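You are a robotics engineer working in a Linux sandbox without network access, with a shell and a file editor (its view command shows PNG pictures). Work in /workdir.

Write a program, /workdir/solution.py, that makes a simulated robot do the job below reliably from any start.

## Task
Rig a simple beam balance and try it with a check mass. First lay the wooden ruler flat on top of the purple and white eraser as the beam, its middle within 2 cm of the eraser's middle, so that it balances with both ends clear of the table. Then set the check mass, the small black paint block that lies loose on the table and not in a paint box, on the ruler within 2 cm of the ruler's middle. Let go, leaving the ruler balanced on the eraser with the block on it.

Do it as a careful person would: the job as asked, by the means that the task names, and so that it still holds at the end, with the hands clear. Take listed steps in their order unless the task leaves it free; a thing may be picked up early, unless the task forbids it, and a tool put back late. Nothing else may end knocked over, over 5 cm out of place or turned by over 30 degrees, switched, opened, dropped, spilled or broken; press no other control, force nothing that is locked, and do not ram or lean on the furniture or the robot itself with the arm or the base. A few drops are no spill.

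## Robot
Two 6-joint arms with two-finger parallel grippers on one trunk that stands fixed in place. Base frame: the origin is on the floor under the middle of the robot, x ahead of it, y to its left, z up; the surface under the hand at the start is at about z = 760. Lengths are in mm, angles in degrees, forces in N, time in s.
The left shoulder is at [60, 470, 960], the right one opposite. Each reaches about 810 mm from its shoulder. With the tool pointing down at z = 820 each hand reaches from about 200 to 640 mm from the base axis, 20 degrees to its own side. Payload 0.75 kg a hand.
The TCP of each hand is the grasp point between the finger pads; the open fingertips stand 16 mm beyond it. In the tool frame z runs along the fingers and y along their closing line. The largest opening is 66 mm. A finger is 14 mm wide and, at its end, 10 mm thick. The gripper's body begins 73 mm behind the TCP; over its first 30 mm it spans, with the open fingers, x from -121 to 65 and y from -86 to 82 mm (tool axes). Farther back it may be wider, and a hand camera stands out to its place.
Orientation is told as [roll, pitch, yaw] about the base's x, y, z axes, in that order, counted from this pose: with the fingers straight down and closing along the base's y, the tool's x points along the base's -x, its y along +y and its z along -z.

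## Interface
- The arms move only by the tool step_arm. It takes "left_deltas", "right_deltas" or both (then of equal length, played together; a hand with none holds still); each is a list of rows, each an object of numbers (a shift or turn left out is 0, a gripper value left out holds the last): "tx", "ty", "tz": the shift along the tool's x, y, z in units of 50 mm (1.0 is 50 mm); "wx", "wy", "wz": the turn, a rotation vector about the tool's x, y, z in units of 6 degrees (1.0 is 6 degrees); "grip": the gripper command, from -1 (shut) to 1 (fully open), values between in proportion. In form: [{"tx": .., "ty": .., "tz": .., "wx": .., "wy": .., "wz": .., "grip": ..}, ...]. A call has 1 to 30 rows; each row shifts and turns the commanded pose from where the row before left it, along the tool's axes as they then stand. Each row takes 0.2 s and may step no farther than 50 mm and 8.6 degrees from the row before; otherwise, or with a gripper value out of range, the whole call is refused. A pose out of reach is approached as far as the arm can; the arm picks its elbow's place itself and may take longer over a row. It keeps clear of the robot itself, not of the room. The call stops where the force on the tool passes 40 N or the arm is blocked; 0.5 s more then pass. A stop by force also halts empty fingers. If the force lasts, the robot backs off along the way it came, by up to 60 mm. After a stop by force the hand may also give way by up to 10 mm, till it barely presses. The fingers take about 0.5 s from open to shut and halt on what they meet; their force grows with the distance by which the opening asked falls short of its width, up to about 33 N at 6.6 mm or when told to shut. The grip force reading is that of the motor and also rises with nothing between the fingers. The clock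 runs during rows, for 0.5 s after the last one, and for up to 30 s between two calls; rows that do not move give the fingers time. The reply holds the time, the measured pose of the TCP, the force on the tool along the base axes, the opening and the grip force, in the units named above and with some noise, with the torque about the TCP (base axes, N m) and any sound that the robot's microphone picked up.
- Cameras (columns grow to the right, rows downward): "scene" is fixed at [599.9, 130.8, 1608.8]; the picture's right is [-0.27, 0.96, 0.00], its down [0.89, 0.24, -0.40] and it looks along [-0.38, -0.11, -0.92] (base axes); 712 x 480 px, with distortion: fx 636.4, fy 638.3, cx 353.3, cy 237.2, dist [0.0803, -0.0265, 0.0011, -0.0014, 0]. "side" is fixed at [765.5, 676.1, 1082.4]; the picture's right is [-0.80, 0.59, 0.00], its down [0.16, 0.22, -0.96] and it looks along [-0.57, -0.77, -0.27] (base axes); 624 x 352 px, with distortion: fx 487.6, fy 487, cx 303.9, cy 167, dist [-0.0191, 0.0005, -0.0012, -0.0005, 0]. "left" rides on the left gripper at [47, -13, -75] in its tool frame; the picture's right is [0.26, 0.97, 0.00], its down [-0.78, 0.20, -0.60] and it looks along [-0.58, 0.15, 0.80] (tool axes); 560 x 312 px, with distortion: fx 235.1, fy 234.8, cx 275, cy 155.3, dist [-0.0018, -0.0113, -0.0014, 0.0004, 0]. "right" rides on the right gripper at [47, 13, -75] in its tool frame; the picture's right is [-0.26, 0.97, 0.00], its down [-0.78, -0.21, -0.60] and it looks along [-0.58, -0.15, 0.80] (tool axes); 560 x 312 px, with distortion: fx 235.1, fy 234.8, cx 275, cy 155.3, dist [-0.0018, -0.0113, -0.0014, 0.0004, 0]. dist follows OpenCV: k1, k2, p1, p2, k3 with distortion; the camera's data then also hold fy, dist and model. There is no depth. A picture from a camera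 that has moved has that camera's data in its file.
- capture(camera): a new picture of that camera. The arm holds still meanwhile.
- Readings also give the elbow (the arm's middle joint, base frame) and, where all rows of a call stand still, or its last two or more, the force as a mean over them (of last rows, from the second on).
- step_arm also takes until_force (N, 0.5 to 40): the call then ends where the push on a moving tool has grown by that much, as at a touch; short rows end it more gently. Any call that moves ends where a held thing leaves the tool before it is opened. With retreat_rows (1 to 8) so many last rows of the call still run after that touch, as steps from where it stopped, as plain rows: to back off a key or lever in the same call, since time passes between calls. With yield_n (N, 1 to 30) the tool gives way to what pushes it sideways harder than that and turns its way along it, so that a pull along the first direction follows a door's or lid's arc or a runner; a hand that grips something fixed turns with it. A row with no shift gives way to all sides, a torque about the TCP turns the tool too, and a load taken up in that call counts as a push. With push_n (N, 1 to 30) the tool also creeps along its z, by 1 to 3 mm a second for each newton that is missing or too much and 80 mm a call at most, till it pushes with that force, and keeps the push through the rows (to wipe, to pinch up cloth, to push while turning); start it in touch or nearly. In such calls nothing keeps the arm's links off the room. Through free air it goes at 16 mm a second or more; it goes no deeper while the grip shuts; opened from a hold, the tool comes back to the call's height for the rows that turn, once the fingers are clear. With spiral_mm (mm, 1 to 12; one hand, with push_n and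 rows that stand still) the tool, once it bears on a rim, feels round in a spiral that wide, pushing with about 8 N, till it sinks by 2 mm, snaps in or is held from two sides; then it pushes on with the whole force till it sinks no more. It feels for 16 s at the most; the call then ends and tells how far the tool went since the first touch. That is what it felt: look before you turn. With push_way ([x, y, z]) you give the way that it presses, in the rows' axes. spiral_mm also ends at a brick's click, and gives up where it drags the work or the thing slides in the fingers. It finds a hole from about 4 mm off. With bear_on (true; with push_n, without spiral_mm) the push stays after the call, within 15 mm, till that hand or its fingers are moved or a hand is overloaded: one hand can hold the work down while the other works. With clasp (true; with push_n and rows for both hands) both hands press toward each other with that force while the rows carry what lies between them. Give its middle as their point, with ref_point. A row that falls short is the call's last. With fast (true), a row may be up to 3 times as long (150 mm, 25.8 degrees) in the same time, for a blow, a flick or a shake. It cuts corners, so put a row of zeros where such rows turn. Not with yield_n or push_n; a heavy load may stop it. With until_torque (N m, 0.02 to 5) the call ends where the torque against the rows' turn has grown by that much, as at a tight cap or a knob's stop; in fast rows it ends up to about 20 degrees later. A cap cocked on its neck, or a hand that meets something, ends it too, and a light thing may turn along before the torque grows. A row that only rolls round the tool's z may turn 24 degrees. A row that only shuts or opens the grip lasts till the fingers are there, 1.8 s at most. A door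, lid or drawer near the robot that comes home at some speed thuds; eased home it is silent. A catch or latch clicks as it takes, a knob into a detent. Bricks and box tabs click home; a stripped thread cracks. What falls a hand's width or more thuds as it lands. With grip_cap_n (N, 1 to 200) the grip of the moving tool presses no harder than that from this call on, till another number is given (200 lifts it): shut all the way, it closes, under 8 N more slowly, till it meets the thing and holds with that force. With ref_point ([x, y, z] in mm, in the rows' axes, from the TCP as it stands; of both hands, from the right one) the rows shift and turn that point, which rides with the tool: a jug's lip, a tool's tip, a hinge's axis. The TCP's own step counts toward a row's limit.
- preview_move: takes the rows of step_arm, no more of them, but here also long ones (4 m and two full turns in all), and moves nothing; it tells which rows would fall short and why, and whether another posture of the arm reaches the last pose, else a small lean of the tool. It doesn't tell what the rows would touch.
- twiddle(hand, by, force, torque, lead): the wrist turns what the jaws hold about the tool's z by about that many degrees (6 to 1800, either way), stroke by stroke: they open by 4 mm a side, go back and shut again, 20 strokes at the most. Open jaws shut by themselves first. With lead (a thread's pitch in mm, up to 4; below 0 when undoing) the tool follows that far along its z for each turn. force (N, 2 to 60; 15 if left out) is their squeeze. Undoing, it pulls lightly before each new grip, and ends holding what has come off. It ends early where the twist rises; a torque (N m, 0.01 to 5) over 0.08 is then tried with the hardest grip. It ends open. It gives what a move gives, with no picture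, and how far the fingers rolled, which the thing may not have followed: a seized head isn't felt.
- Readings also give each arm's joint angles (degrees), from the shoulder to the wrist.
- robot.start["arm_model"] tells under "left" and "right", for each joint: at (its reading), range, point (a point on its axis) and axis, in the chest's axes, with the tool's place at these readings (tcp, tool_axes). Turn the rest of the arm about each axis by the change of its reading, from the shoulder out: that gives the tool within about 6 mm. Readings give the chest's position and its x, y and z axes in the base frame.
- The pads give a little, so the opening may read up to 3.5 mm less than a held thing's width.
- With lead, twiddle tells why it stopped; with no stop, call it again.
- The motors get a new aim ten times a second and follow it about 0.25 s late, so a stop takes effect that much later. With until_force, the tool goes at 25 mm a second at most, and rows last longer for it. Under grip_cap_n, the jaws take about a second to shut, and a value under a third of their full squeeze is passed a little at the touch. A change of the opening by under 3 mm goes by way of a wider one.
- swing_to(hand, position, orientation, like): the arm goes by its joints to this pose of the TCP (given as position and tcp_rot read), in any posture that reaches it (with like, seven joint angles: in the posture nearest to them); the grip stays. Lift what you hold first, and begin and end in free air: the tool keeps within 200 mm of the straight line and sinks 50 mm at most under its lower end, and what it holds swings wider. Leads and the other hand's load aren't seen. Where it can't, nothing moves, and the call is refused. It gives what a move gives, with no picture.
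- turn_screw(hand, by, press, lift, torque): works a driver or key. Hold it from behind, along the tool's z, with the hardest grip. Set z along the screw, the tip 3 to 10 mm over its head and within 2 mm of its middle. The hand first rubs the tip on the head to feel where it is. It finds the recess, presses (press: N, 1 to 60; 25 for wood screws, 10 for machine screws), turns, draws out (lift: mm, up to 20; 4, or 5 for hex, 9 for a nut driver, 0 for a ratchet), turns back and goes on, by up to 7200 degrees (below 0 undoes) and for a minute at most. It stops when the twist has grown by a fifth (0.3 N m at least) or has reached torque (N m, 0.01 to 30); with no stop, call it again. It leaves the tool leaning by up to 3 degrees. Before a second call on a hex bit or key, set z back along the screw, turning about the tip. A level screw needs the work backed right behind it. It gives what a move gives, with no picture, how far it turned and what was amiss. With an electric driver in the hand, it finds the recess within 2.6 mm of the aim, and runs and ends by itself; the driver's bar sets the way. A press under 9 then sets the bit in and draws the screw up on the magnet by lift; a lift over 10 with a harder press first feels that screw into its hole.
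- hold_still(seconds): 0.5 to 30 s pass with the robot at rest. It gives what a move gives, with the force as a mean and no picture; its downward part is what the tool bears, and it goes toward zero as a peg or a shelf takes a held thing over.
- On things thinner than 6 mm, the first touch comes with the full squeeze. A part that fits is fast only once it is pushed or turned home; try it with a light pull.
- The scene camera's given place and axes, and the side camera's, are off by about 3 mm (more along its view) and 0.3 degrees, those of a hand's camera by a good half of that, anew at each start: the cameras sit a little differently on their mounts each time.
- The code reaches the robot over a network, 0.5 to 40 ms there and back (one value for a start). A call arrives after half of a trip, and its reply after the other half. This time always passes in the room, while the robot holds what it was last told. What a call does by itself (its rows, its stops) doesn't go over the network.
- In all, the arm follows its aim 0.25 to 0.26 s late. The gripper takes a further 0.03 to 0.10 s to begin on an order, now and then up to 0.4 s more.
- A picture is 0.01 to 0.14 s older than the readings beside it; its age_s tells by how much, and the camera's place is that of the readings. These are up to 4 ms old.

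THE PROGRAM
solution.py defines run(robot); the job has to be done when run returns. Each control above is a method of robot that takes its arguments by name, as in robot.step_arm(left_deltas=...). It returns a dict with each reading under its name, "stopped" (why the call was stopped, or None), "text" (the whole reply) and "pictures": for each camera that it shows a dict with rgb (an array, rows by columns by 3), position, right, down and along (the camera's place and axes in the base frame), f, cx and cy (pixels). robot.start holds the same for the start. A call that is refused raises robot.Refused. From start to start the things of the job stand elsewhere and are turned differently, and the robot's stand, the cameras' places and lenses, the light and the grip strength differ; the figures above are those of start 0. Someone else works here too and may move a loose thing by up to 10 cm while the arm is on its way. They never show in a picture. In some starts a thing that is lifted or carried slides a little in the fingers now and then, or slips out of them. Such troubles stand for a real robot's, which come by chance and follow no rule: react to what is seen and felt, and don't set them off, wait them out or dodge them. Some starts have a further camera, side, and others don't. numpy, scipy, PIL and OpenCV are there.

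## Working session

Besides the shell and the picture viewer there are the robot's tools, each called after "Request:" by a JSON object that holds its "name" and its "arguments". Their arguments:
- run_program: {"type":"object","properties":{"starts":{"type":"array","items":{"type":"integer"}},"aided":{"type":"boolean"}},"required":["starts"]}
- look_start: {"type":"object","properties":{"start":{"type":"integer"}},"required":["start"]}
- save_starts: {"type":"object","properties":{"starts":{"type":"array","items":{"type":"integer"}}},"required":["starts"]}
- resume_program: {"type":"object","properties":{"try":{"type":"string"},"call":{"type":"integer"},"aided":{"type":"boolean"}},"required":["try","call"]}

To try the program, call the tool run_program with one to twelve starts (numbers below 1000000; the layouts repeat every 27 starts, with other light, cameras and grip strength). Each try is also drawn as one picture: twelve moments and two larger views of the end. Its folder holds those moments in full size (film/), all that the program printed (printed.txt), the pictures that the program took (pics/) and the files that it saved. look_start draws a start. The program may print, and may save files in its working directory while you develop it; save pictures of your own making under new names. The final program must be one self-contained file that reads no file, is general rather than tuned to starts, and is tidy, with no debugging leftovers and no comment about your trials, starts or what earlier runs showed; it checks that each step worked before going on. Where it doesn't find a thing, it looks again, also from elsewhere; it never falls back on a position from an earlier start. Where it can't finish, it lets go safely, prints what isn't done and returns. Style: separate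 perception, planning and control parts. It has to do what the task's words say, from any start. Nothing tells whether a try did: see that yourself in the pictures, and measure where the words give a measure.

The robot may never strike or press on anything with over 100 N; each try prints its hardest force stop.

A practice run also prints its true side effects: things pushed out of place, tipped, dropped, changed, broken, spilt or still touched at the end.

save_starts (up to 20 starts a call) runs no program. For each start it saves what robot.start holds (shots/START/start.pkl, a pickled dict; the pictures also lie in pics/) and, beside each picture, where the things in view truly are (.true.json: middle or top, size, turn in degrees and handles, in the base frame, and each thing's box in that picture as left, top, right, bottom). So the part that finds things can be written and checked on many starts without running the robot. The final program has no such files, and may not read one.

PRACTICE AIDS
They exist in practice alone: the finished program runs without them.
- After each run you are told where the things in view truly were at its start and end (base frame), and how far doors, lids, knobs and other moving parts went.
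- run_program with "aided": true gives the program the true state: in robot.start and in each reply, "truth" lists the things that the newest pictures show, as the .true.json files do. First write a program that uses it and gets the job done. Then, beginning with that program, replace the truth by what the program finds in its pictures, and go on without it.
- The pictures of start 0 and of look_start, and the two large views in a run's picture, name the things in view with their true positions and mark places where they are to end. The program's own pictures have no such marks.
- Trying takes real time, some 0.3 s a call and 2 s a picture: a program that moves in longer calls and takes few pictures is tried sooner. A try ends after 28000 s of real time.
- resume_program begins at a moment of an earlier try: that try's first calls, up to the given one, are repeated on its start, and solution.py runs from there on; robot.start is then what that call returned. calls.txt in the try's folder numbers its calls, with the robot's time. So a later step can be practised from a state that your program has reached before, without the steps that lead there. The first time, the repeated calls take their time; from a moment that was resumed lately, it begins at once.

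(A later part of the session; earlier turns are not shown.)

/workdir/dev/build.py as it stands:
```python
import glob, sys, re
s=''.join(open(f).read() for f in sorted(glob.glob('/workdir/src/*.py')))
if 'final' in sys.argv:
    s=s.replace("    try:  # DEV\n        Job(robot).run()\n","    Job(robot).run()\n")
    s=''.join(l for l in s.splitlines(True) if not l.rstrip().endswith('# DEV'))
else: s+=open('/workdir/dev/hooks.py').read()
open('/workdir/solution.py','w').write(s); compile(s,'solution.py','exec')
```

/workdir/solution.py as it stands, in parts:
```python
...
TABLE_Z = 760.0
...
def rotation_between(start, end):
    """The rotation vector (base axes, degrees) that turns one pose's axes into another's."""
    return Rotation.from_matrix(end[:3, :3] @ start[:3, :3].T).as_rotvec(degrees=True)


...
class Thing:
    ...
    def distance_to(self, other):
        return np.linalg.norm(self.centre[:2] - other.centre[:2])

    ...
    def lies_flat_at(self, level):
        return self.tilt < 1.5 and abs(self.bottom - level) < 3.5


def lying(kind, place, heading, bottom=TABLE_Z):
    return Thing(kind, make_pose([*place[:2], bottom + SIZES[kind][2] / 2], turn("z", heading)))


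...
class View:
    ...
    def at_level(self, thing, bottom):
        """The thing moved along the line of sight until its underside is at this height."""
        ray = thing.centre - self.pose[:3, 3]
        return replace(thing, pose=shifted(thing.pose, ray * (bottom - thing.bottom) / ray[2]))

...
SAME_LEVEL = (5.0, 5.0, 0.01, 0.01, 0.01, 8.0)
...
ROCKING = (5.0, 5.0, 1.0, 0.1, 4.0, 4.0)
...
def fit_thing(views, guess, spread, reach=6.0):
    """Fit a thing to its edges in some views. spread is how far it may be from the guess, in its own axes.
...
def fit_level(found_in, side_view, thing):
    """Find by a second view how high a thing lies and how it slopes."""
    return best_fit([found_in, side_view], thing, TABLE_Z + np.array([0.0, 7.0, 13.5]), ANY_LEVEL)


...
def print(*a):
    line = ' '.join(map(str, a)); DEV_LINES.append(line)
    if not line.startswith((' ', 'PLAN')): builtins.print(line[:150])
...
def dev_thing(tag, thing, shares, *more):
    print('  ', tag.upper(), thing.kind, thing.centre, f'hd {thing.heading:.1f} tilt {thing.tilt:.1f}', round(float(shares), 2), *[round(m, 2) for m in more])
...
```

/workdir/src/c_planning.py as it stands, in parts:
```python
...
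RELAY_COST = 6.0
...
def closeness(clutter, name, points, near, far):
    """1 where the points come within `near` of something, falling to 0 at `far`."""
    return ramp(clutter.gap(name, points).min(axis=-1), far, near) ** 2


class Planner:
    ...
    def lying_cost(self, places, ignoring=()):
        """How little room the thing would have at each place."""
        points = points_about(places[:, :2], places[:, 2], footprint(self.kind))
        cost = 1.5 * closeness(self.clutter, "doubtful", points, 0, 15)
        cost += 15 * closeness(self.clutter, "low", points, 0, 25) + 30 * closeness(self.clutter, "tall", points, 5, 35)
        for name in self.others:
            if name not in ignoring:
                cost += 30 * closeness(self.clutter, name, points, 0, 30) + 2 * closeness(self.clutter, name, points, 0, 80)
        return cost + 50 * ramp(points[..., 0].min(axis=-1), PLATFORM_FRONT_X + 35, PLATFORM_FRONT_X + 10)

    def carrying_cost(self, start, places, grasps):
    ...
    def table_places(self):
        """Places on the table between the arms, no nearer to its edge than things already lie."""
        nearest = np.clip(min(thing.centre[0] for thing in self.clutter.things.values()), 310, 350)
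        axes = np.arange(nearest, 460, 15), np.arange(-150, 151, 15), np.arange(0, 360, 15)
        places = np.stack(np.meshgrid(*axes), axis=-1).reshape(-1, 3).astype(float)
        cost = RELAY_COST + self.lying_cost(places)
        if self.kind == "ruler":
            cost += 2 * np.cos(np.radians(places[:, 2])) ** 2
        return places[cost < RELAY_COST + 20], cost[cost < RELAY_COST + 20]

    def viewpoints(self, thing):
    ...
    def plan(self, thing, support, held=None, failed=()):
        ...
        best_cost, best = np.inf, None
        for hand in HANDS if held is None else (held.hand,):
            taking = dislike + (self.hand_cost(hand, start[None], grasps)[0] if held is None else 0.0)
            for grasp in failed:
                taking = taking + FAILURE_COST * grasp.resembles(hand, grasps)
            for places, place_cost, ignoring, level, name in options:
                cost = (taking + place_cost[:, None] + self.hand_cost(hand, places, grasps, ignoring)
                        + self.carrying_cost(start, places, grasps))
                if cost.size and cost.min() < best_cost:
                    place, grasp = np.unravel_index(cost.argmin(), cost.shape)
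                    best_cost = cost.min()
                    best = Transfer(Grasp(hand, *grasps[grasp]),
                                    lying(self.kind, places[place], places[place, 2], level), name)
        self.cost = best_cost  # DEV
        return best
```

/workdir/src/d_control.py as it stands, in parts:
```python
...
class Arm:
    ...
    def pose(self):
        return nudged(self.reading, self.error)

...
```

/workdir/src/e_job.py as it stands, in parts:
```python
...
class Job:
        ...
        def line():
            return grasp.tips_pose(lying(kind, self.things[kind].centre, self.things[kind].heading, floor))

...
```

```bash
cd /workdir && n=$(grep -n 'block is not where' runs/011_start22/dev.txt | head -1 | cut -d: -f1); head -n $((n+60)) runs/011_start22/dev.txt | grep -v '^   \. ' | tail -42 | cut -c1-140; echo; grep -v '^   \. ' runs/011_start35/dev.txt | grep -v 'LOOK\|SCENE' | cut -c1-120 | head -150
```

```text
      TRUE ruler [433.0, 89.0, 774.0] -108.0 0
   released [ 0.4 -0.8 -0.4]
      TRUE ruler [431.0, 90.0, 774.0] -108.0 0
      TRUE ruler [431.0, 90.0, 773.0] -108.0 0
  SCENE 11
   FIND ruler [435.0  93.1 761.5] hd 72.0 tilt 0.0 1.0 0.88
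   FIND block [ 482.4 -139.1  765.0] hd 121.2 tilt 0.0 1.0 0.8
  LOOK 12 left True 0.96 0.01 2.0 err [-9.1  4.9  0.2 -4.8  2.7  5.0] at [370.8 115.6 882.8]
  LOOK 13 left True 0.97 0.01 0.0 err [-9.3  4.7  0.2 -4.8  2.7  5.0] at [370.7 115.5 882.8]
  LOOK 14 left True 0.96 0.01 0.0 err [-9.3  4.7  0.3 -4.8  2.7  5.0] at [370.6 115.5 882.8]
   INSPECT ruler [430.1  92.8 771.6] hd 71.9 tilt 0.1 1.0
   INSPECT ruler [430.0  92.9 771.7] hd 71.9 tilt 0.1 1.0
   INSPECT ruler [430.0  92.8 771.7] hd 71.9 tilt 0.1 1.0
   INSPECT eraser [430.8  91.6 766.0] hd -108.3 tilt 0.0 0.0
PLAN block right turn/offset/lean 180.0 0.0 -15.0 -> table [350.0  45.0 765.0] 90
  LOOK 15 right True 0.95 0.04 2.0 err [-1.3  2.4  1.9 -1.4  0.2 -2.2] at [ 484.2 -131.9  838.3]
   CONFIRM block [ 483.0 -139.7  765.0] hd 120.1 tilt 0.0 0.81
      TRUE block [426.0, -140.0, 765.0] -151.0 0
      TRUE block [386.0, -138.0, 765.0] -152.0 0
  LOOK 16 right True 0.83 0.12 0.0 err [-1.9  2.0  2.1 -1.3  0.2 -2.0] at [ 483.1 -140.3  783.5]
   CONFIRM block [ 483.0 -139.7  765.0] hd 120.1 tilt 0.0 0.0
Looking again: the block is not where it was seen.
  SCENE 17
   FIND ruler [434.9  93.0 761.5] hd 71.9 tilt 0.0 1.0 0.87
   FIND block [ 383.4 -134.7  765.0] hd 117.6 tilt 0.0 1.0 0.91
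  LOOK 18 left True 0.96 0.01 0.0 err [-9.6  4.9 -0.2 -4.8  2.8  4.9] at [373.5 113.5 884.8]
  LOOK 19 left True 0.97 0.01 0.0 err [-9.6  4.9 -0.3 -4.8  2.8  4.9] at [373.5 113.5 884.8]
  LOOK 20 left True 0.97 0.01 0.0 err [-9.6  4.9 -0.2 -4.8  2.8  4.9] at [373.5 113.5 884.8]
   INSPECT ruler [429.9  92.7 771.7] hd 72.0 tilt 0.2 1.0
   INSPECT ruler [430.0  92.7 771.7] hd 71.9 tilt 0.1 1.0
   INSPECT ruler [430.0  92.8 771.7] hd 71.9 tilt 0.1 1.0
   INSPECT eraser [430.8  91.6 766.0] hd -108.3 tilt 0.0 0.0
PLAN block right turn/offset/lean 180.0 0.0 20.0 -> table [350.0  60.0 765.0] -135
  LOOK 21 right True 0.97 0.02 2.0 err [-0.8  5.9  3.2 -0.3 -1.7 -1.9] at [ 386.9 -124.4  835.6]
   CONFIRM block [ 384.0 -135.2  765.0] hd 117.0 tilt 0.0 0.89
  LOOK 22 right True 0.96 0.07 0.0 err [-0.8  5.4  3.8 -0.4 -1.7 -1.7] at [ 384.1 -135.6  783.9]
   CONFIRM block [ 383.8 -135.4  765.0] hd 117.1 tilt 0.0 0.96
  LOOK 23 right True 0.93 0.1 0.0 err [-0.7  5.7  3.6 -0.4 -1.7 -1.7] at [ 384.5 -134.6  768.3]
   CONFIRM block [ 383.9 -135.2  765.0] hd 116.9 tilt 0.0 0.74
      TRUE block [387.0, -138.0, 765.0] -152.0 0
   HOLD [0.8 0.0 4.2] [-179.7   20.2    0.9]
      TRUE block [387.0, -138.0, 766.0] -152.0 0

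      TRUE ruler [369.0, 129.0, 761.0] -80.0 0
      TRUE eraser [468.0, 63.0, 766.0] 104.0 0
      TRUE block [506.0, -49.0, 765.0] 59.0 0
   FIND ruler [373.0 123.9 773.5] hd 99.7 tilt 0.0 0.98 0.98
   FIND eraser [477.8  53.6 766.0] hd 105.5 tilt 0.0 1.0 0.84
   FIND block [514.9 -59.0 765.0] hd 149.3 tilt 0.0 1.0 0.95
PLAN ruler left turn/offset/lean 180.0 20.0 8.0 -> eraser [477.8  53.6 773.5] 140
   CONFIRM ruler [376.8 120.0 761.5] hd 99.6 tilt 0.0 1.0
      TRUE ruler [395.0, 75.0, 761.0] -80.0 0
      TRUE ruler [411.0, 39.0, 761.0] -80.0 0
   CONFIRM ruler [375.0 119.7 761.5] hd 101.1 tilt 0.0 0.02
Looking again: the ruler is not where it was seen.
   FIND ruler [418.7  31.2 761.5] hd 99.7 tilt 0.0 1.0 0.97
   FIND eraser [477.8  53.6 766.0] hd 105.3 tilt 0.0 1.0 0.84
   FIND block [514.9 -59.0 765.0] hd 149.2 tilt 0.0 1.0 0.95
PLAN ruler left turn/offset/lean 180.0 20.0 8.0 -> eraser [477.8  53.6 773.5] 140
   CONFIRM ruler [419.2  29.2 761.5] hd 99.6 tilt 0.0 1.0
   CONFIRM ruler [419.2  29.2 761.5] hd 99.6 tilt 0.0 1.0
   CONFIRM ruler [419.2  29.2 761.5] hd 99.6 tilt 0.0 1.0
      TRUE ruler [409.0, 38.0, 762.0] -80.0 0
   HOLD [-17.2   0.0   4.1] [-179.8    8.6   -0.8]
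      TRUE ruler [409.0, 37.0, 762.0] -80.0 0
      TRUE ruler [408.0, 38.0, 762.0] -80.0 0
      TRUE ruler [407.0, 39.0, 762.0] -80.0 1
      TRUE ruler [407.0, 39.0, 762.0] -81.0 1
      TRUE ruler [407.0, 38.0, 766.0] -81.0 1
      TRUE ruler [408.0, 38.0, 769.0] -80.0 1
      TRUE ruler [408.0, 38.0, 796.0] -80.0 1
      TRUE ruler [452.0, 53.0, 772.0] -53.0 8
Looking again: the left hand has lost its load.
   FIND ruler [461.4  45.7 761.5] hd 127.2 tilt 0.0 0.74 0.79
   INSPECT ruler [459.5  45.2 774.0] hd 126.6 tilt 3.8 0.98
   INSPECT ruler [459.4  45.1 774.0] hd 126.6 tilt 3.8 0.99
   INSPECT ruler [459.4  45.1 774.0] hd 126.6 tilt 3.8 0.99
   INSPECT eraser [476.8  53.8 766.0] hd 106.4 tilt 0.0 1.0
PLAN ruler left turn/offset/lean 180.0 50.0 0.0 -> table [350.0 -30.0 761.5] 120
   CONFIRM ruler [460.2  44.9 774.0] hd 126.8 tilt 3.1 1.0
   CONFIRM ruler [460.2  44.9 773.8] hd 126.7 tilt 3.3 0.99
   CONFIRM ruler [461.4  43.5 773.5] hd 126.7 tilt 3.3 1.0
      TRUE ruler [454.0, 53.0, 773.0] -54.0 10
   HOLD [-49.4   0.0 -10.8] [179.8  -2.3   0.1]
      TRUE ruler [454.0, 52.0, 773.0] -54.0 10
      TRUE ruler [453.0, 51.0, 773.0] -54.0 10
      TRUE ruler [453.0, 53.0, 773.0] -54.0 10
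      TRUE ruler [452.0, 55.0, 774.0] -54.0 10
      TRUE ruler [456.0, 52.0, 782.0] -54.0 10
      TRUE ruler [453.0, 53.0, 800.0] -53.0 10
      TRUE ruler [346.0, -22.0, 809.0] -60.0 11
      TRUE ruler [346.0, -22.0, 810.0] -60.0 11
   HELD ruler [355.1 -33.6 810.5] hd 119.6 tilt 1.2 0.86
   HOLD [-52.5  -1.1 -10.2] [179.7  -2.1   0.6]
   FIND eraser [478.2  53.8 766.0] hd 105.9 tilt 0.0 1.0 0.83
      TRUE ruler [343.0, -24.0, 801.0] -60.0 10
      TRUE ruler [340.0, -19.0, 785.0] -60.0 10
      TRUE ruler [341.0, -18.0, 780.0] -60.0 9
      TRUE ruler [341.0, -17.0, 779.0] -60.0 9
   HELD ruler [348.3 -28.0 781.2] hd 120.2 tilt 0.5 0.86
   HOLD [-50.4  -0.6 -10.9] [179.7  -2.0   0.5]
   FIND eraser [478.1  53.8 766.0] hd 105.6 tilt 0.0 1.0 0.83
      TRUE ruler [340.0, -16.0, 773.0] -60.0 9
      TRUE ruler [343.0, -21.0, 774.0] -60.0 9
      TRUE ruler [344.0, -20.0, 773.0] -60.0 10
      TRUE ruler [344.0, -22.0, 772.0] -60.0 10
      TRUE ruler [342.0, -21.0, 771.0] -60.0 10
      TRUE ruler [342.0, -21.0, 771.0] -60.0 9
   released [ 0.2 -1.4 10.5]
      TRUE ruler [341.0, -19.0, 770.0] -60.0 9
      TRUE ruler [341.0, -19.0, 761.0] -60.0 0
   FIND ruler [344.5 -23.8 773.5] hd 120.3 tilt 0.0 1.0 0.69
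   FIND eraser [478.0  53.7 766.0] hd 105.8 tilt 0.0 1.0 0.84
   FIND block [514.8 -59.0 765.0] hd 149.0 tilt 0.0 1.0 0.95
PLAN ruler left turn/offset/lean 180.0 20.0 8.0 -> eraser [478.0  53.7 773.5] 141
   CONFIRM ruler [348.5 -30.1 761.5] hd 120.4 tilt 0.0 1.0
   CONFIRM ruler [348.3 -29.7 761.5] hd 120.4 tilt 0.0 1.0
   CONFIRM ruler [348.5 -29.8 761.5] hd 120.3 tilt 0.0 1.0
      TRUE ruler [343.0, -18.0, 761.0] -60.0 0
   HOLD [-21.7   0.0   4.4] [-179.9    7.5    1.3]
      TRUE ruler [342.0, -17.0, 761.0] -60.0 0
      TRUE ruler [341.0, -16.0, 761.0] -59.0 0
      TRUE ruler [340.0, -13.0, 762.0] -59.0 0
      TRUE ruler [341.0, -14.0, 763.0] -59.0 0
      TRUE ruler [342.0, -17.0, 766.0] -59.0 1
      TRUE ruler [342.0, -17.0, 792.0] -59.0 1
      TRUE ruler [468.0, 57.0, 821.0] -39.0 3
      TRUE ruler [469.0, 57.0, 821.0] -39.0 3
   HELD ruler [476.1  48.9 821.5] hd 140.6 tilt 3.1 0.96
   HOLD [-19.5  -1.4   4.3] [-179.9    6.1    1.1]
      TRUE ruler [471.0, 61.0, 795.0] -39.0 0
      TRUE ruler [472.0, 61.0, 788.0] -39.0 0
   HELD ruler [479.3  53.5 788.9] hd 141.2 tilt 0.6 0.98
   HOLD [-18.7  -1.7   3.5] [-179.9    5.8    1.1]
      TRUE ruler [472.0, 61.0, 783.0] -39.0 0
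      TRUE ruler [468.0, 63.0, 777.0] -39.0 1
      TRUE ruler [469.0, 62.0, 774.0] -39.0 1
      TRUE ruler [472.0, 60.0, 773.0] -39.0 0
   released [ 0.7 -1.7  0.3]
      TRUE ruler [473.0, 58.0, 774.0] -39.0 0
      TRUE ruler [473.0, 58.0, 773.0] -39.0 0
   FIND ruler [480.4  50.8 773.5] hd 140.7 tilt 0.0 0.81 0.93
   FIND block [514.9 -59.0 765.0] hd 149.1 tilt 0.0 1.0 0.95
   INSPECT ruler [480.1  50.3 774.7] hd 140.6 tilt 0.5 0.94
   INSPECT ruler [480.0  50.4 775.0] hd 140.7 tilt 0.6 0.97
   INSPECT ruler [480.0  50.3 774.9] hd 140.6 tilt 0.6 0.96
   INSPECT eraser [479.9  53.3 766.0] hd 110.1 tilt 0.0 0.88
PLAN block right turn/offset/lean 270.0 0.0 20.0 -> table [350.0 -30.0 765.0] 150
   CONFIRM block [514.8 -59.0 765.0] hd 149.4 tilt 0.0 0.86
   CONFIRM block [515.0 -58.9 765.0] hd 149.3 tilt 0.0 0.89
   CONFIRM block [515.4 -58.4 765.0] hd 147.9 tilt 0.0 0.54
      TRUE block [509.0, -50.0, 765.0] 59.0 0
   HOLD [ 2.5  0.0 -0.0] [-159.6   -0.2   91.4]
      TRUE block [508.0, -50.0, 766.0] 59.0 0
      TRUE block [507.0, -51.0, 766.0] 59.0 0
      TRUE block [509.0, -50.0, 773.0] 59.0 1
      TRUE block [505.0, -52.0, 798.0] 59.0 0
      TRUE block [347.0, -17.0, 810.0] 61.0 1
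      TRUE block [348.0, -14.0, 805.0] 62.0 3
      TRUE block [344.0, -21.0, 784.0] 62.0 0
      TRUE block [344.0, -23.0, 777.0] 62.0 0
      TRUE block [343.0, -23.0, 776.0] 62.0 0
      TRUE block [345.0, -23.0, 773.0] 61.0 0
      TRUE block [345.0, -23.0, 771.0] 61.0 0
      TRUE block [344.0, -22.0, 770.0] 62.0 1
      TRUE block [343.0, -23.0, 766.0] 62.0 0
   released [-1.2 -0.7  1.3]
      TRUE block [344.0, -23.0, 766.0] 62.0 0
      TRUE block [344.0, -23.0, 765.0] 62.0 0
   FIND ruler [480.3  50.8 773.5] hd 140.7 tilt 0.0 0.81 0.93
   FIND block [350.9 -32.8 765.0] hd 149.9 tilt 0.0 1.0 0.99
   INSPECT ruler [480.0  50.5 775.1] hd 140.7 tilt 0.7 0.98
   INSPECT ruler [480.0  50.5 775.1] hd 140.7 tilt 0.6 0.97
   INSPECT ruler [480.0  50.5 775.1] hd 140.7 tilt 0.7 0.99
   INSPECT eraser [479.9  53.4 766.0] hd 110.9 tilt 0.0 0.91
PLAN block left turn/offset/lean 180.0 0.0 15.0 -> ruler [480.7  50.0 780.0] 141
   CONFIRM block [351.2 -33.0 765.0] hd 151.9 tilt 0.0 0.96
   CONFIRM block [351.1 -33.0 765.0] hd 151.9 tilt 0.0 0.8
   CONFIRM block [351.2 -33.0 765.0] hd 151.6 tilt 0.0 0.65
      TRUE block [342.0, -25.0, 765.0] 62.0 0
   HOLD [1.3 0.0 1.3] [-179.9   15.2   -0.1]
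      TRUE block [342.0, -25.0, 766.0] 62.0 0
      TRUE block [342.0, -25.0, 767.0] 62.0 0
      TRUE block [343.0, -25.0, 773.0] 62.0 0
      TRUE block [342.0, -23.0, 800.0] 62.0 0
      TRUE block [472.0, 49.0, 821.0] 50.0 2
      TRUE block [473.0, 49.0, 821.0] 50.0 2
   BEAM ruler [480.7  50.3 773.5] hd 140.9 tilt 0.0 0.93
      TRUE block [475.0, 54.0, 810.0] 50.0 1
      TRUE block [471.0, 59.0, 796.0] 51.0 0
      TRUE block [470.0, 58.0, 791.0] 51.0 0
   BEAM ruler [481.0  50.0 773.5] hd 140.8 tilt 0.0 0.95
      TRUE block [469.0, 59.0, 785.0] 51.0 0
```

```bash
cd /workdir && python3 dev/build.py final && (python3 -m pyflakes solution.py 2>&1 | head; python3 -m pycodestyle --max-line-length=125 solution.py 2>&1 | head); grep -n -i 'dev\|truth\|open(\|pickle\|start \|trial' solution.py; awk 'length>120{print FILENAME":"FNR": "length}' solution.py; python3 - <<'EOF'
import ast,re,collections
src=open('/workdir/solution.py').read(); t=ast.parse(src)
names=collections.Counter(re.findall(r'[A-Za-z_]\w*',src))
defs=[n.name for n in ast.walk(t) if isinstance(n,(ast.FunctionDef,ast.ClassDef))]+[x.id for n in ast.walk(t) if isinstance(n,ast.Assign) for tg in n.targets for x in ast.walk(tg) if isinstance(x,ast.Name)]+[x.attr for x in ast.walk(t) if isinstance(x,ast.Attribute) and isinstance(x.ctx,ast.Store)]+[a.asname or a.name for n in ast.walk(t) if isinstance(n,(ast.Import,ast.ImportFrom)) for a in n.names]
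print('used once:',sorted({d for d in defs if names[d]<2}))
for f in ast.walk(t):
    if isinstance(f,ast.FunctionDef):
        st={x.id for x in ast.walk(f) if isinstance(x,ast.Name) and isinstance(x.ctx,ast.Store)}|{a.arg for a in f.args.args}
        ld={x.id for x in ast.walk(f) if isinstance(x,ast.Name) and isinstance(x.ctx,ast.Load)}
        u=st-ld-{'_','self'}
        if u: print(f.name,u)
EOF
wc -l solution.py; sed -n '/^class Arm/,$p' solution.py
```

```text
python3.13: No module named pyflakes
python3.13: No module named pycodestyle
527:    """The best of the fits that start at several levels on the first view's line of sight to the thing."""
727:        start = np.array([*thing.centre[:2], thing.heading])
solution.py:676: 124
solution.py:865: 121
solution.py:984: 124
solution.py:1055: 125
solution.py:1063: 122
used once: []
check_carry {'beam'}
1244 solution.py
class Arm:
    """One arm, steered by the pose of the midpoint of its fingertips in the scene camera's map.

    error is how far that pose is from its reading, table_z the height at which the fingertips last
    met the table, and load what the hand holds, in the fingertips' frame.
    """

    def __init__(self, robot, hand):
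        self.robot, self.hand = robot, hand
        self.error = np.zeros(6)
        self.located_at = None
        self.table_z = TABLE_Z
        self.load = None
        self._note(robot.start)

    def _note(self, reply):
        tcp = make_pose(reply[f"{self.hand}_position"], turn("xyz", reply[f"{self.hand}_tcp_rot"]) @ TOOL_DOWN)
        self.reading = shifted(tcp, TCP_TO_TIPS * tcp[:3, 2])
        self.gap = reply[f"{self.hand}_finger_gap"]
        self.support = reply.get(f"{self.hand}_mean force", reply[f"{self.hand}_ft_force"])[2]

    @property
    def pose(self):
        return nudged(self.reading, self.error)

    @property
    def height(self):
        return self.pose[2, 3]

    @property
    def carried(self):
        return replace(self.load, pose=self.pose @ self.load.pose)

    def note_load(self, thing):
        self.load = replace(thing, pose=np.linalg.inv(self.pose) @ thing.pose)

    def play(self, rows):
        for first in range(0, len(rows), 30):
            try:
                reply = self.robot.step_arm(**{f"{self.hand}_deltas": rows[first:first + 30]})
            except self.robot.Refused as reason:
                raise Interrupted(f"a move of the {self.hand} hand was refused: {reason}") from reason
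            self._note(reply)
            if self.load is not None and self.gap < 6.0:
                self.load = None
                raise Interrupted(f"the {self.hand} hand has lost its load")
            if reply["stopped"]:
                raise Interrupted(f"the {self.hand} hand was stopped: {reply['stopped']}")

    def move(self, goal, stride=35.0):
        """One smooth straight move. Where the joints' friction turns round, it ends up to 2 cm off in height."""
        start, goal = self.reading, nudged(goal, -self.error)
        shift, swing = goal[:3, 3] - start[:3, 3], roll_pitch_yaw(goal) - roll_pitch_yaw(start)
        count = int(1.5 * max(np.linalg.norm(shift) / stride, np.linalg.norm(swing) / (stride / 5))) + 1
        share = np.linspace(0.0, 1.0, count + 1)
        path = [make_pose(start[:3, 3] + s * shift, turn("xyz", roll_pitch_yaw(start) + s * swing) @ TOOL_DOWN)
                for s in share * share * (3 - 2 * share)]
        self.play([row_between(a, b) for a, b in zip(path, path[1:])] + [{}])

    def travel(self, goal):
        """Go up, across and down, clear of everything on the table."""
        if np.linalg.norm(goal[:2, 3] - self.pose[:2, 3]) > 30:
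            if self.height < TRAVEL_Z - 25:
                self.move(at_height(self.pose, TRAVEL_Z))
            self.move(at_height(goal, max(TRAVEL_Z, goal[2, 3])))
        self.move(goal)

    def park(self):
        if np.linalg.norm(self.pose[:3, 3] - PARKING[self.hand]) > 40:
            self.travel(make_pose(PARKING[self.hand], TOOL_DOWN))

    def distance_from(self, line):
        """How far the hand is off the vertical through a pose; a degree of turn counts as 2 mm."""
        return max(np.linalg.norm(line[:2, 3] - self.pose[:2, 3]), 2 * np.linalg.norm(rotation_between(self.pose, line)))

    def approach(self, line, height):
        """Come down to a height on the vertical through a pose, keeping higher while still beside it."""
        for _ in range(6):
            beside = self.distance_from(line)
            if self.height < height + 3.0 and beside < 2.5:
                return
            self.move(at_height(line, np.clip(self.height, height - 4.0, height + min(beside, 15.0))), stride=20.0)
        if self.height > height + 10.0 or self.distance_from(line) > 6.0:
            raise Interrupted(f"the {self.hand} hand cannot get where it should")

    def sink(self, line, lowest):
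        """Go down in small steps until something bears the hand or it is this low. Returns whether something does."""
        lag, free = 0.0, self.support
        while self.height > lowest:
            before = self.height
            self.move(at_height(line, before - SINK_STEP))
            short = SINK_STEP - (before - self.height)
            lag = max(0.0, lag + short - 0.2)
            if short < SINK_STEP / 2:
                free = max(free, self.support)
            if lag > 16.0 or (lag > 5.0 and self.support > max(free, 4.0) + 3.0):
                return True
        return False

    def ease_off(self, support=-1.0):
        """Stop pressing down, without moving: only the shoulder's aim goes up, within the play of its friction."""
        lever = self.reading[:3, 3] - SHOULDERS[self.hand]
        rise = np.clip((self.support - support) / STIFFNESS, 0.0, 18.0)
        swing = np.cross(lever, [0.0, 0.0, 1.0]) * rise / (lever[:2] @ lever[:2])
        self.move(nudged(self.pose, np.concatenate([np.cross(swing, lever), np.degrees(swing)])))

    def rise(self, height):
        """Go straight up to a height. Small steps keep the hand from swerving while the friction turns round."""
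        line = self.pose
        self.ease_off(support=-4.0)
        step = np.clip((height - line[2, 3]) / 2, 1.5, 4.0)
        for _ in range(16):
            if self.height > min(height - 1.0, line[2, 3] + 4.0):
                break
            self.move(at_height(line, self.height + step))
        if self.height < height - 3.0:
            self.move(at_height(line, height), stride=15.0)

    def set_opening(self, opening, rows=1):
        if opening > 0:
            self.load = None
        openings = np.linspace(self.gap, opening, rows + 1)[1:]
        self.play([{"grip": float(np.clip(2 * value / FULL_OPENING - 1, -1, 1))} for value in openings] + [{}, {}])

    def look(self, scene, things):
        """Take a picture, and learn from it how far the hand truly is from its reading.

        A jump in height is not taken from a first picture, as the arm may still be swinging. Where the pictures
        show too few stains and the last lesson is from elsewhere, look again from higher up.
        """
        for attempt in range(5):
            if attempt > 1:
                self.rise(self.height + 35.0)
            reply = self.robot.capture(camera=self.hand)
            view = View(reply["pictures"][self.hand])
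            mount = np.linalg.inv(self.reading) @ view.pose
            view.pose = self.pose @ mount
            view.mark_off_table([*things] + ([] if self.load is None else [self.carried]))
            near = self.located_at is not None and self.distance_from(self.located_at) < 30.0
            located = locate_camera(view, scene, near)
            true = view.pose @ np.linalg.inv(mount)
            if attempt == 0 and abs(true[2, 3] - self.height) > 5.0:
                continue
            if located:
                self.located_at = true
                self.error = np.concatenate([true[:3, 3] - self.reading[:3, 3], rotation_between(self.reading, true)])
            if located or near:
                return view
        raise Interrupted(f"the {self.hand} hand's camera does not find its place")


# ============================================================================================= job

HOVER_HEIGHT = 70.0
CARRY_Z = TABLE_Z + 38.0
CENTRED = 15.0
ROUNDS = 25
LOOKOUTS = [(hand, make_pose([x, side * y, TABLE_Z + 190.0], turn("z", side * heading) @ TOOL_DOWN))
            for x, y, heading in ((400.0, 160.0, 0.0), (290.0, 120.0, 0.0), (400.0, 320.0, -90.0), (490.0, 250.0, 0.0))
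            for hand, side in zip(HANDS, (1, -1))]


class CannotFinish(Exception):
    """Nothing more can be done for the job."""


class Job:
    def __init__(self, robot):
        self.robot = robot
        self.arms = {hand: Arm(robot, hand) for hand in HANDS}
        self.scene = None
        self.things = {}
        self.found_in = {}
        self.failed_picks = []
        self.lookouts = cycle(LOOKOUTS)

    # --- Looking.

    def scene_view(self):
        reply = self.robot.capture(camera="scene")
        return View(reply["pictures"]["scene"])

    def planner(self, kind):
        return Planner(Clutter(self.scene, self.things), kind)

    def bring(self, hand, pose):
        """Bring a hand to a pose, with the other one out of its way."""
        self.arms[HANDS[1 - HANDS.index(hand)]].park()
        self.arms[hand].travel(pose)

    def failed_grasps(self, thing):
        """The grasps that have failed on this thing at this place."""
        return [grasp for tried, grasp in self.failed_picks if tried.kind == thing.kind and tried.distance_to(thing) < 10.0]

    def note(self, thing, view):
        self.things[thing.kind], self.found_in[thing.kind] = thing, view
        self.scene.mark_off_table([thing])

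    def search(self, kind):
        """Look with the hands' cameras for a thing that the scene camera does not show."""
        for hand, pose in islice(self.lookouts, len(LOOKOUTS)):
            try:
                self.bring(hand, pose)
                view = self.arms[hand].look(self.scene, self.things.values())
            except Interrupted as reason:
                print(f"Looking from elsewhere: {reason}.")
                continue
            thing = find_thing(view, kind)
            if thing is not None:
                return self.note(thing, view)
        raise CannotFinish(f"the {kind} is nowhere to be seen")

    def survey(self):
        """Find all things anew. Only an eraser that the ruler hides is taken to be where it was last seen."""
        for arm in self.arms.values():
            arm.park()
        self.scene = self.scene_view()
        last_seen, self.things = self.things.get("eraser"), {}
        for thing in [find_thing(self.scene, kind) for kind in SIZES]:
            if thing is not None and len(self.failed_grasps(thing)) < 2:
                self.note(thing, self.scene)
        if "ruler" not in self.things:
            self.search("ruler")
        ruler = self.things["ruler"]
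        if "eraser" not in self.things and last_seen is not None and ruler.is_near(last_seen, 8.0):
            self.things["eraser"] = last_seen
        if any(kind not in self.things or ruler.is_near(self.things[kind], 8.0) for kind in ("eraser", "block")):
            self.inspect()
        if "eraser" not in self.things and self.things["ruler"].lies_flat_at(TABLE_Z):
            self.search("eraser")
        if "block" not in self.things and self.beam_is_rigged():
            self.search("block")
            self.inspect()

    def watch_ruler(self):
        """Look at the ruler from the side, several times in case it rocks. Returns it at its steepest, and a view."""
        for hand, pose in self.planner("ruler").viewpoints(self.things["ruler"]):
            self.bring(hand, pose)
            views = [self.arms[hand].look(self.scene, self.things.values()) for _ in range(3)]
            fits = [fit_level(self.found_in["ruler"], view, self.things["ruler"]) for view in views]
            sightings = [ruler for ruler, share in fits if share > 0.6]
            if sightings:
                return max(sightings, key=lambda ruler: ruler.tilt), views[-1]
        raise Interrupted("it is not to be seen how the ruler lies")

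    def inspect(self):
        """Learn how high the ruler lies, and what is under it and on it."""
        ruler, view = self.watch_ruler()
        for level in (TABLE_Z, BEAM_Z):
            if ruler.lies_flat_at(level):
                ruler = lying("ruler", self.found_in["ruler"].at_level(ruler, level).centre, ruler.heading, level)
        self.things["ruler"] = ruler
        if "eraser" in self.things:
            eraser, share = fit_thing([self.scene.behind(ruler), view.behind(ruler)], self.things["eraser"], SAME_LEVEL)
            if share > 0.75:
                self.things["eraser"] = eraser
        if "block" in self.things and ruler.is_near(self.things["block"], 15.0):
            block, share = fit_level(self.found_in["block"], view, self.things["block"])
            levels = [thing.top_at(block.centre) for thing in self.things.values()
                      if thing.kind != "block" and thing.gap_to(block.centre[:2]) < 2.0]
            if not (levels and ruler.lies_flat_at(TABLE_Z)):
                levels.append(TABLE_Z)
            level = min(levels, key=lambda z: abs(z - block.bottom))
            self.things["block"] = lying("block", self.found_in["block"].at_level(block, level).centre, block.heading, level)

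    def confirm(self, arm, kind, least_share=0.6):
        """Measure a thing afresh from close by. It must still be about where it was."""
        views = [arm.look(self.scene, self.things.values())]
        if kind == "ruler":
            views.append(self.scene_view())
        may_rock = kind == "ruler" and not self.things[kind].lies_flat_at(TABLE_Z)
        thing, share = fit_thing(views, self.things[kind], ROCKING if may_rock else SAME_LEVEL, 15.0 if may_rock else 6.0)
        if share < least_share:
            raise Interrupted(f"the {kind} is not where it was seen")
        self.things[kind] = thing
        return thing

    def check_carry(self, arm, support):
        """See how a carried ruler sits in the fingers, and that the load's support is still in place."""
        others = [thing for thing in self.things.values() if thing.kind != arm.load.kind]
        views = [arm.look(self.scene, others), self.scene_view()]
        if arm.load.kind == "ruler":
            ruler, share = fit_thing(views, arm.carried, IN_HAND, reach=15.0)
            if share > 0.6:
                arm.note_load(ruler)
            for view in views:
                eraser, known = find_thing(view.behind(ruler), "eraser"), self.things.get("eraser")
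                if eraser is not None and (known is None or eraser.distance_to(known) > 8.0):
                    self.things["eraser"] = eraser
                    raise Interrupted("the eraser has been moved")
        elif support == "ruler":
            beam, share = fit_thing(views, self.things["ruler"], SAME_LEVEL)
            if share < 0.6:
                del self.things["ruler"]
                raise Interrupted("the ruler is no longer where it was")

    # --- Handling.

    def pick(self, kind, grasp):
        """Take a thing up. On the table, the fingers feel their way down to it."""
        def line():
            return grasp.tips_pose(lying(kind, self.things[kind].centre, self.things[kind].heading, floor))

        arm, thing = self.arms[grasp.hand], self.things[kind]
        floor = TABLE_Z if kind == "ruler" else thing.bottom
        corner = FINGER_WIDTH / 2 * abs(np.sin(np.radians(grasp.lean)))
        self.bring(grasp.hand, at_height(line(), floor + HOVER_HEIGHT))
        self.confirm(arm, kind)
        arm.set_opening(grasp.width(thing) + 24.0)
        for clearance in (32.0, 10.0):
            arm.approach(line(), thing.top + corner + clearance)
        self.confirm(arm, kind)
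        arm.approach(line(), floor + corner + 10.0)
        if floor > TABLE_Z:
            arm.sink(line(), arm.table_z + floor - TABLE_Z + corner + 6.0)
        elif not arm.sink(line(), floor - 8.0):
            raise Interrupted("the fingers do not find the table")
        elif arm.height > floor + corner + 8.0:
            raise Interrupted(f"something is in the fingers' way to the {kind}")
        else:
            arm.table_z = arm.height - corner
            if kind == "block":
                arm.rise(arm.height + 3.0)
            else:
                arm.ease_off(support=3.0)
        thing = self.confirm(arm, kind, least_share=0.6 if kind == "ruler" else 0.35)
        arm.set_opening(0.0, rows=4)
        if abs(arm.gap - grasp.width(thing) + 1.5) > 4.0:
            raise Interrupted(f"the fingers have missed the {kind}")
        arm.note_load(thing)
        arm.load.pose[1, 3] = 0.0

    def put(self, transfer):
        """Carry the load low over the table to its target, lower it without pressing and let go."""
        def goal():
            return transfer.target.pose @ np.linalg.inv(arm.load.pose)

        arm = self.arms[transfer.grasp.hand]
        carrying = max(goal()[2, 3] + CARRY_Z - transfer.target.bottom, arm.height + 15.0)
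        arm.rise(carrying)
        arm.move(at_height(goal(), carrying), stride=20.0)
        for clearance in (12.0, 7.0):
            self.check_carry(arm, transfer.support)
            arm.approach(goal(), max(goal()[2, 3], TABLE_Z) + clearance)
        arm.sink(goal(), goal()[2, 3] + 1.5)
        self.let_go(arm)

    @staticmethod
    def let_go(arm):
        arm.ease_off()
        width = arm.gap
        arm.set_opening(width + 8.0, rows=2)
        arm.set_opening(width + 24.0, rows=2)
        arm.rise(arm.height + 50.0)
        arm.set_opening(FULL_OPENING)

    def shift(self, kind, support):
        """Move a thing onto its support or a stage nearer to it; without a support, to a free place."""
        origin = self.things[kind]
        transfer = self.planner(kind).plan(origin, self.things.get(support), failed=self.failed_grasps(origin))
        if transfer is None:
            raise CannotFinish(f"neither hand can move the {kind}")
        grasp, arm = transfer.grasp, self.arms[transfer.grasp.hand]
        try:
            self.pick(kind, grasp)
        except Interrupted:
            self.failed_picks.append((origin, grasp))
            raise
        self.failed_picks.clear()
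        for _ in range(4):
            try:
                return self.put(transfer)
            except Interrupted as reason:
                if arm.load is None:
                    raise
                print(f"Planning anew: {reason}.")
            transfer = None
            if support in self.things:
                transfer = self.planner(kind).plan(arm.carried, self.things[support], grasp)
            if transfer is None:
                transfer = Transfer(grasp, lying(kind, origin.centre, origin.heading), "table")
        raise Interrupted(f"the {kind} cannot be set down as planned")

    def back_off(self):
        """Set down what a hand still holds, where it is, and raise the open hands."""
        for arm in self.arms.values():
            for _ in range(3):
                try:
                    if arm.load is not None:
                        arm.sink(arm.pose, TABLE_Z - 5.0)
                    if arm.load is not None or arm.height < TABLE_Z + 50.0:
                        self.let_go(arm)
                    elif arm.gap < FULL_OPENING - 3.0:
                        arm.set_opening(FULL_OPENING)
                    break
                except Interrupted as reason:
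                    print(f"While backing off: {reason}.")

    # --- Deciding.

    def beam_is_rigged(self):
        ruler, eraser = self.things["ruler"], self.things.get("eraser")
        return eraser is not None and ruler.lies_flat_at(BEAM_Z) and ruler.distance_to(eraser) < CENTRED

    def block_is_on_ruler(self):
        ruler, block = self.things["ruler"], self.things.get("block")
        return block is not None and ruler.gap_to(block.centre[:2]) == 0.0 and block.bottom > TABLE_Z + 2.0

    def next_move(self):
        """The thing to move and its support (None: a free place), or None if the job is done."""
        ruler = self.things["ruler"]
        if self.beam_is_rigged():
            done = self.block_is_on_ruler() and self.things["block"].distance_to(ruler) < CENTRED
            return None if done else ("block", "ruler")
        if self.block_is_on_ruler():
            return "block", None
        if not ruler.lies_flat_at(TABLE_Z):
            return "ruler", None
        return "ruler", "eraser"

    def work(self):
        for _ in range(ROUNDS):
            try:
                self.survey()
                move = self.next_move()
                if move is None:
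                    return
                self.shift(*move)
            except Interrupted as reason:
                print(f"Looking again: {reason}.")
                self.back_off()
        raise CannotFinish("too many attempts have gone wrong")

    def run(self):
        try:
            self.work()
            ruler = self.things["ruler"]
            print(f"Done: the ruler is balanced {ruler.distance_to(self.things['eraser']):.0f} mm off the eraser's "
                  f"middle, with the block {ruler.distance_to(self.things['block']):.0f} mm off its own.")
        except CannotFinish as reason:
            rigged = "ruler" in self.things and self.beam_is_rigged()
            print(f"Not done, as {reason}: " + ("the block is not set on the balanced ruler." if rigged else
                                                "the ruler is not balanced on the eraser, nor the block set on it."))
        self.back_off()
        for arm in self.arms.values():
            try:
                arm.park()
            except Interrupted as reason:
                print(f"Not parked: {reason}.")


def run(robot):
    Job(robot).run()
```

```bash
cd /workdir && python3 - <<'EOF'
def sub(f,a,b):
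    s=open(f).read(); assert s.count(a)==1,(f,a,s.count(a)); open(f,'w').write(s.replace(a,b))
P='src/c_planning.py'; D='src/d_control.py'; J='src/e_job.py'
sub(P,"""                cost += 30 * closeness(self.clutter, name, points, 0, 30) + 2 * closeness(self.clutter, name, points, 0, 80)
""","""                cost += 30 * closeness(self.clutter, name, points, 0, 30)
                cost += 2 * closeness(self.clutter, name, points, 0, 80)
""")
sub(P,"""        return places[cost < RELAY_COST + 20], cost[cost < RELAY_COST + 20]
""","""        roomy = cost < cost.min() + 20
        return places[roomy], cost[roomy]
""")
sub(P,"if cost.size and cost.min() < best_cost:","if cost.min() < best_cost:")
sub(D,"""        return max(np.linalg.norm(line[:2, 3] - self.pose[:2, 3]), 2 * np.linalg.norm(rotation_between(self.pose, line)))
""","""        shift, swing = line[:2, 3] - self.pose[:2, 3], rotation_between(self.pose, line)
        return max(np.linalg.norm(shift), 2 * np.linalg.norm(swing))
""")
sub(J,"""        return [grasp for tried, grasp in self.failed_picks if tried.kind == thing.kind and tried.distance_to(thing) < 10.0]
""","""        return [grasp for tried, grasp in self.failed_picks
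                if tried.kind == thing.kind and tried.distance_to(thing) < 10.0]
""")
sub(J,"""            self.things["block"] = lying("block", self.found_in["block"].at_level(block, level).centre, block.heading, level)
""","""            self.things["block"] = self.settled(block, level)
""")
sub(J,"""                ruler = lying("ruler", self.found_in["ruler"].at_level(ruler, level).centre, ruler.heading, level)
""","""                ruler = self.settled(ruler, level)
""")
sub(J,'''    def inspect(self):
''','''    def settled(self, thing, level):
        """The thing lying flat at a level, on the line of sight along which it was found."""
        return lying(thing.kind, self.found_in[thing.kind].at_level(thing, level).centre, thing.heading, level)

    def inspect(self):
''')
sub(J,"""            block, share = fit_level(self.found_in["block"], view, self.things["block"])
            dev_thing("inspect", block, share)  # DEV
""","""            block, _ = fit_level(self.found_in["block"], view, self.things["block"])
            dev_thing("inspect", block, _)  # DEV
""")
sub(J,"""        may_rock = kind == "ruler" and not self.things[kind].lies_flat_at(TABLE_Z)
        thing, share = fit_thing(views, self.things[kind], ROCKING if may_rock else SAME_LEVEL, 15.0 if may_rock else 6.0)
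""","""        may_rock = kind == "ruler" and not self.things[kind].lies_flat_at(TABLE_Z)
        spread, reach = (ROCKING, 15.0) if may_rock else (SAME_LEVEL, 6.0)
        thing, share = fit_thing(views, self.things[kind], spread, reach)
""")
sub(J,"""            beam, share = fit_thing(views, self.things["ruler"], SAME_LEVEL)
            dev_thing("beam", beam, share)  # DEV
""","""            _, share = fit_thing(views, self.things["ruler"], SAME_LEVEL)
            dev_thing("beam", _, share)  # DEV
""")
EOF
python3 dev/build.py final; awk 'length>120{print FILENAME":"FNR": "length}' solution.py; grep -c DEV solution.py; grep -n '#' solution.py | cut -c1-140; python3 -c "
import importlib.util,sys
s=importlib.util.spec_from_file_location('s','/workdir/solution.py');m=importlib.util.module_from_spec(s);sys.modules['s']=m;s.loader.exec_module(m);print('ok')"; rm -rf __pycache__; md5sum solution.py
```

```text
0
31:# ======================================================================================== geometry
144:# ====================================================================================== perception
228:# --- Locating a hand's camera by the stains on the table.
339:# --- Finding the things. A finder turns colours into channels of evidence and scores a template on them.
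341:IN_SIGHT = -1  # the channel that tells where the table is not hidden
441:# --- Fitting a thing's outline.
574:# ======================================================================================== planning
577:EASY_REACH, WRIST_REACH = 535.0, 586.0  # a nearly stretched arm moves in jerks and misreads forces
763:# ========================================================================================= control
768:STIFFNESS = 1.0  # N per mm, up and down at the hand
946:# ============================================================================================= job
971:    # --- Looking.
1097:    # --- Handling.
1199:    # --- Deciding.
ok
d303ec0cb8fd5a23cb5dcb8ca6b005b1  solution.py
```

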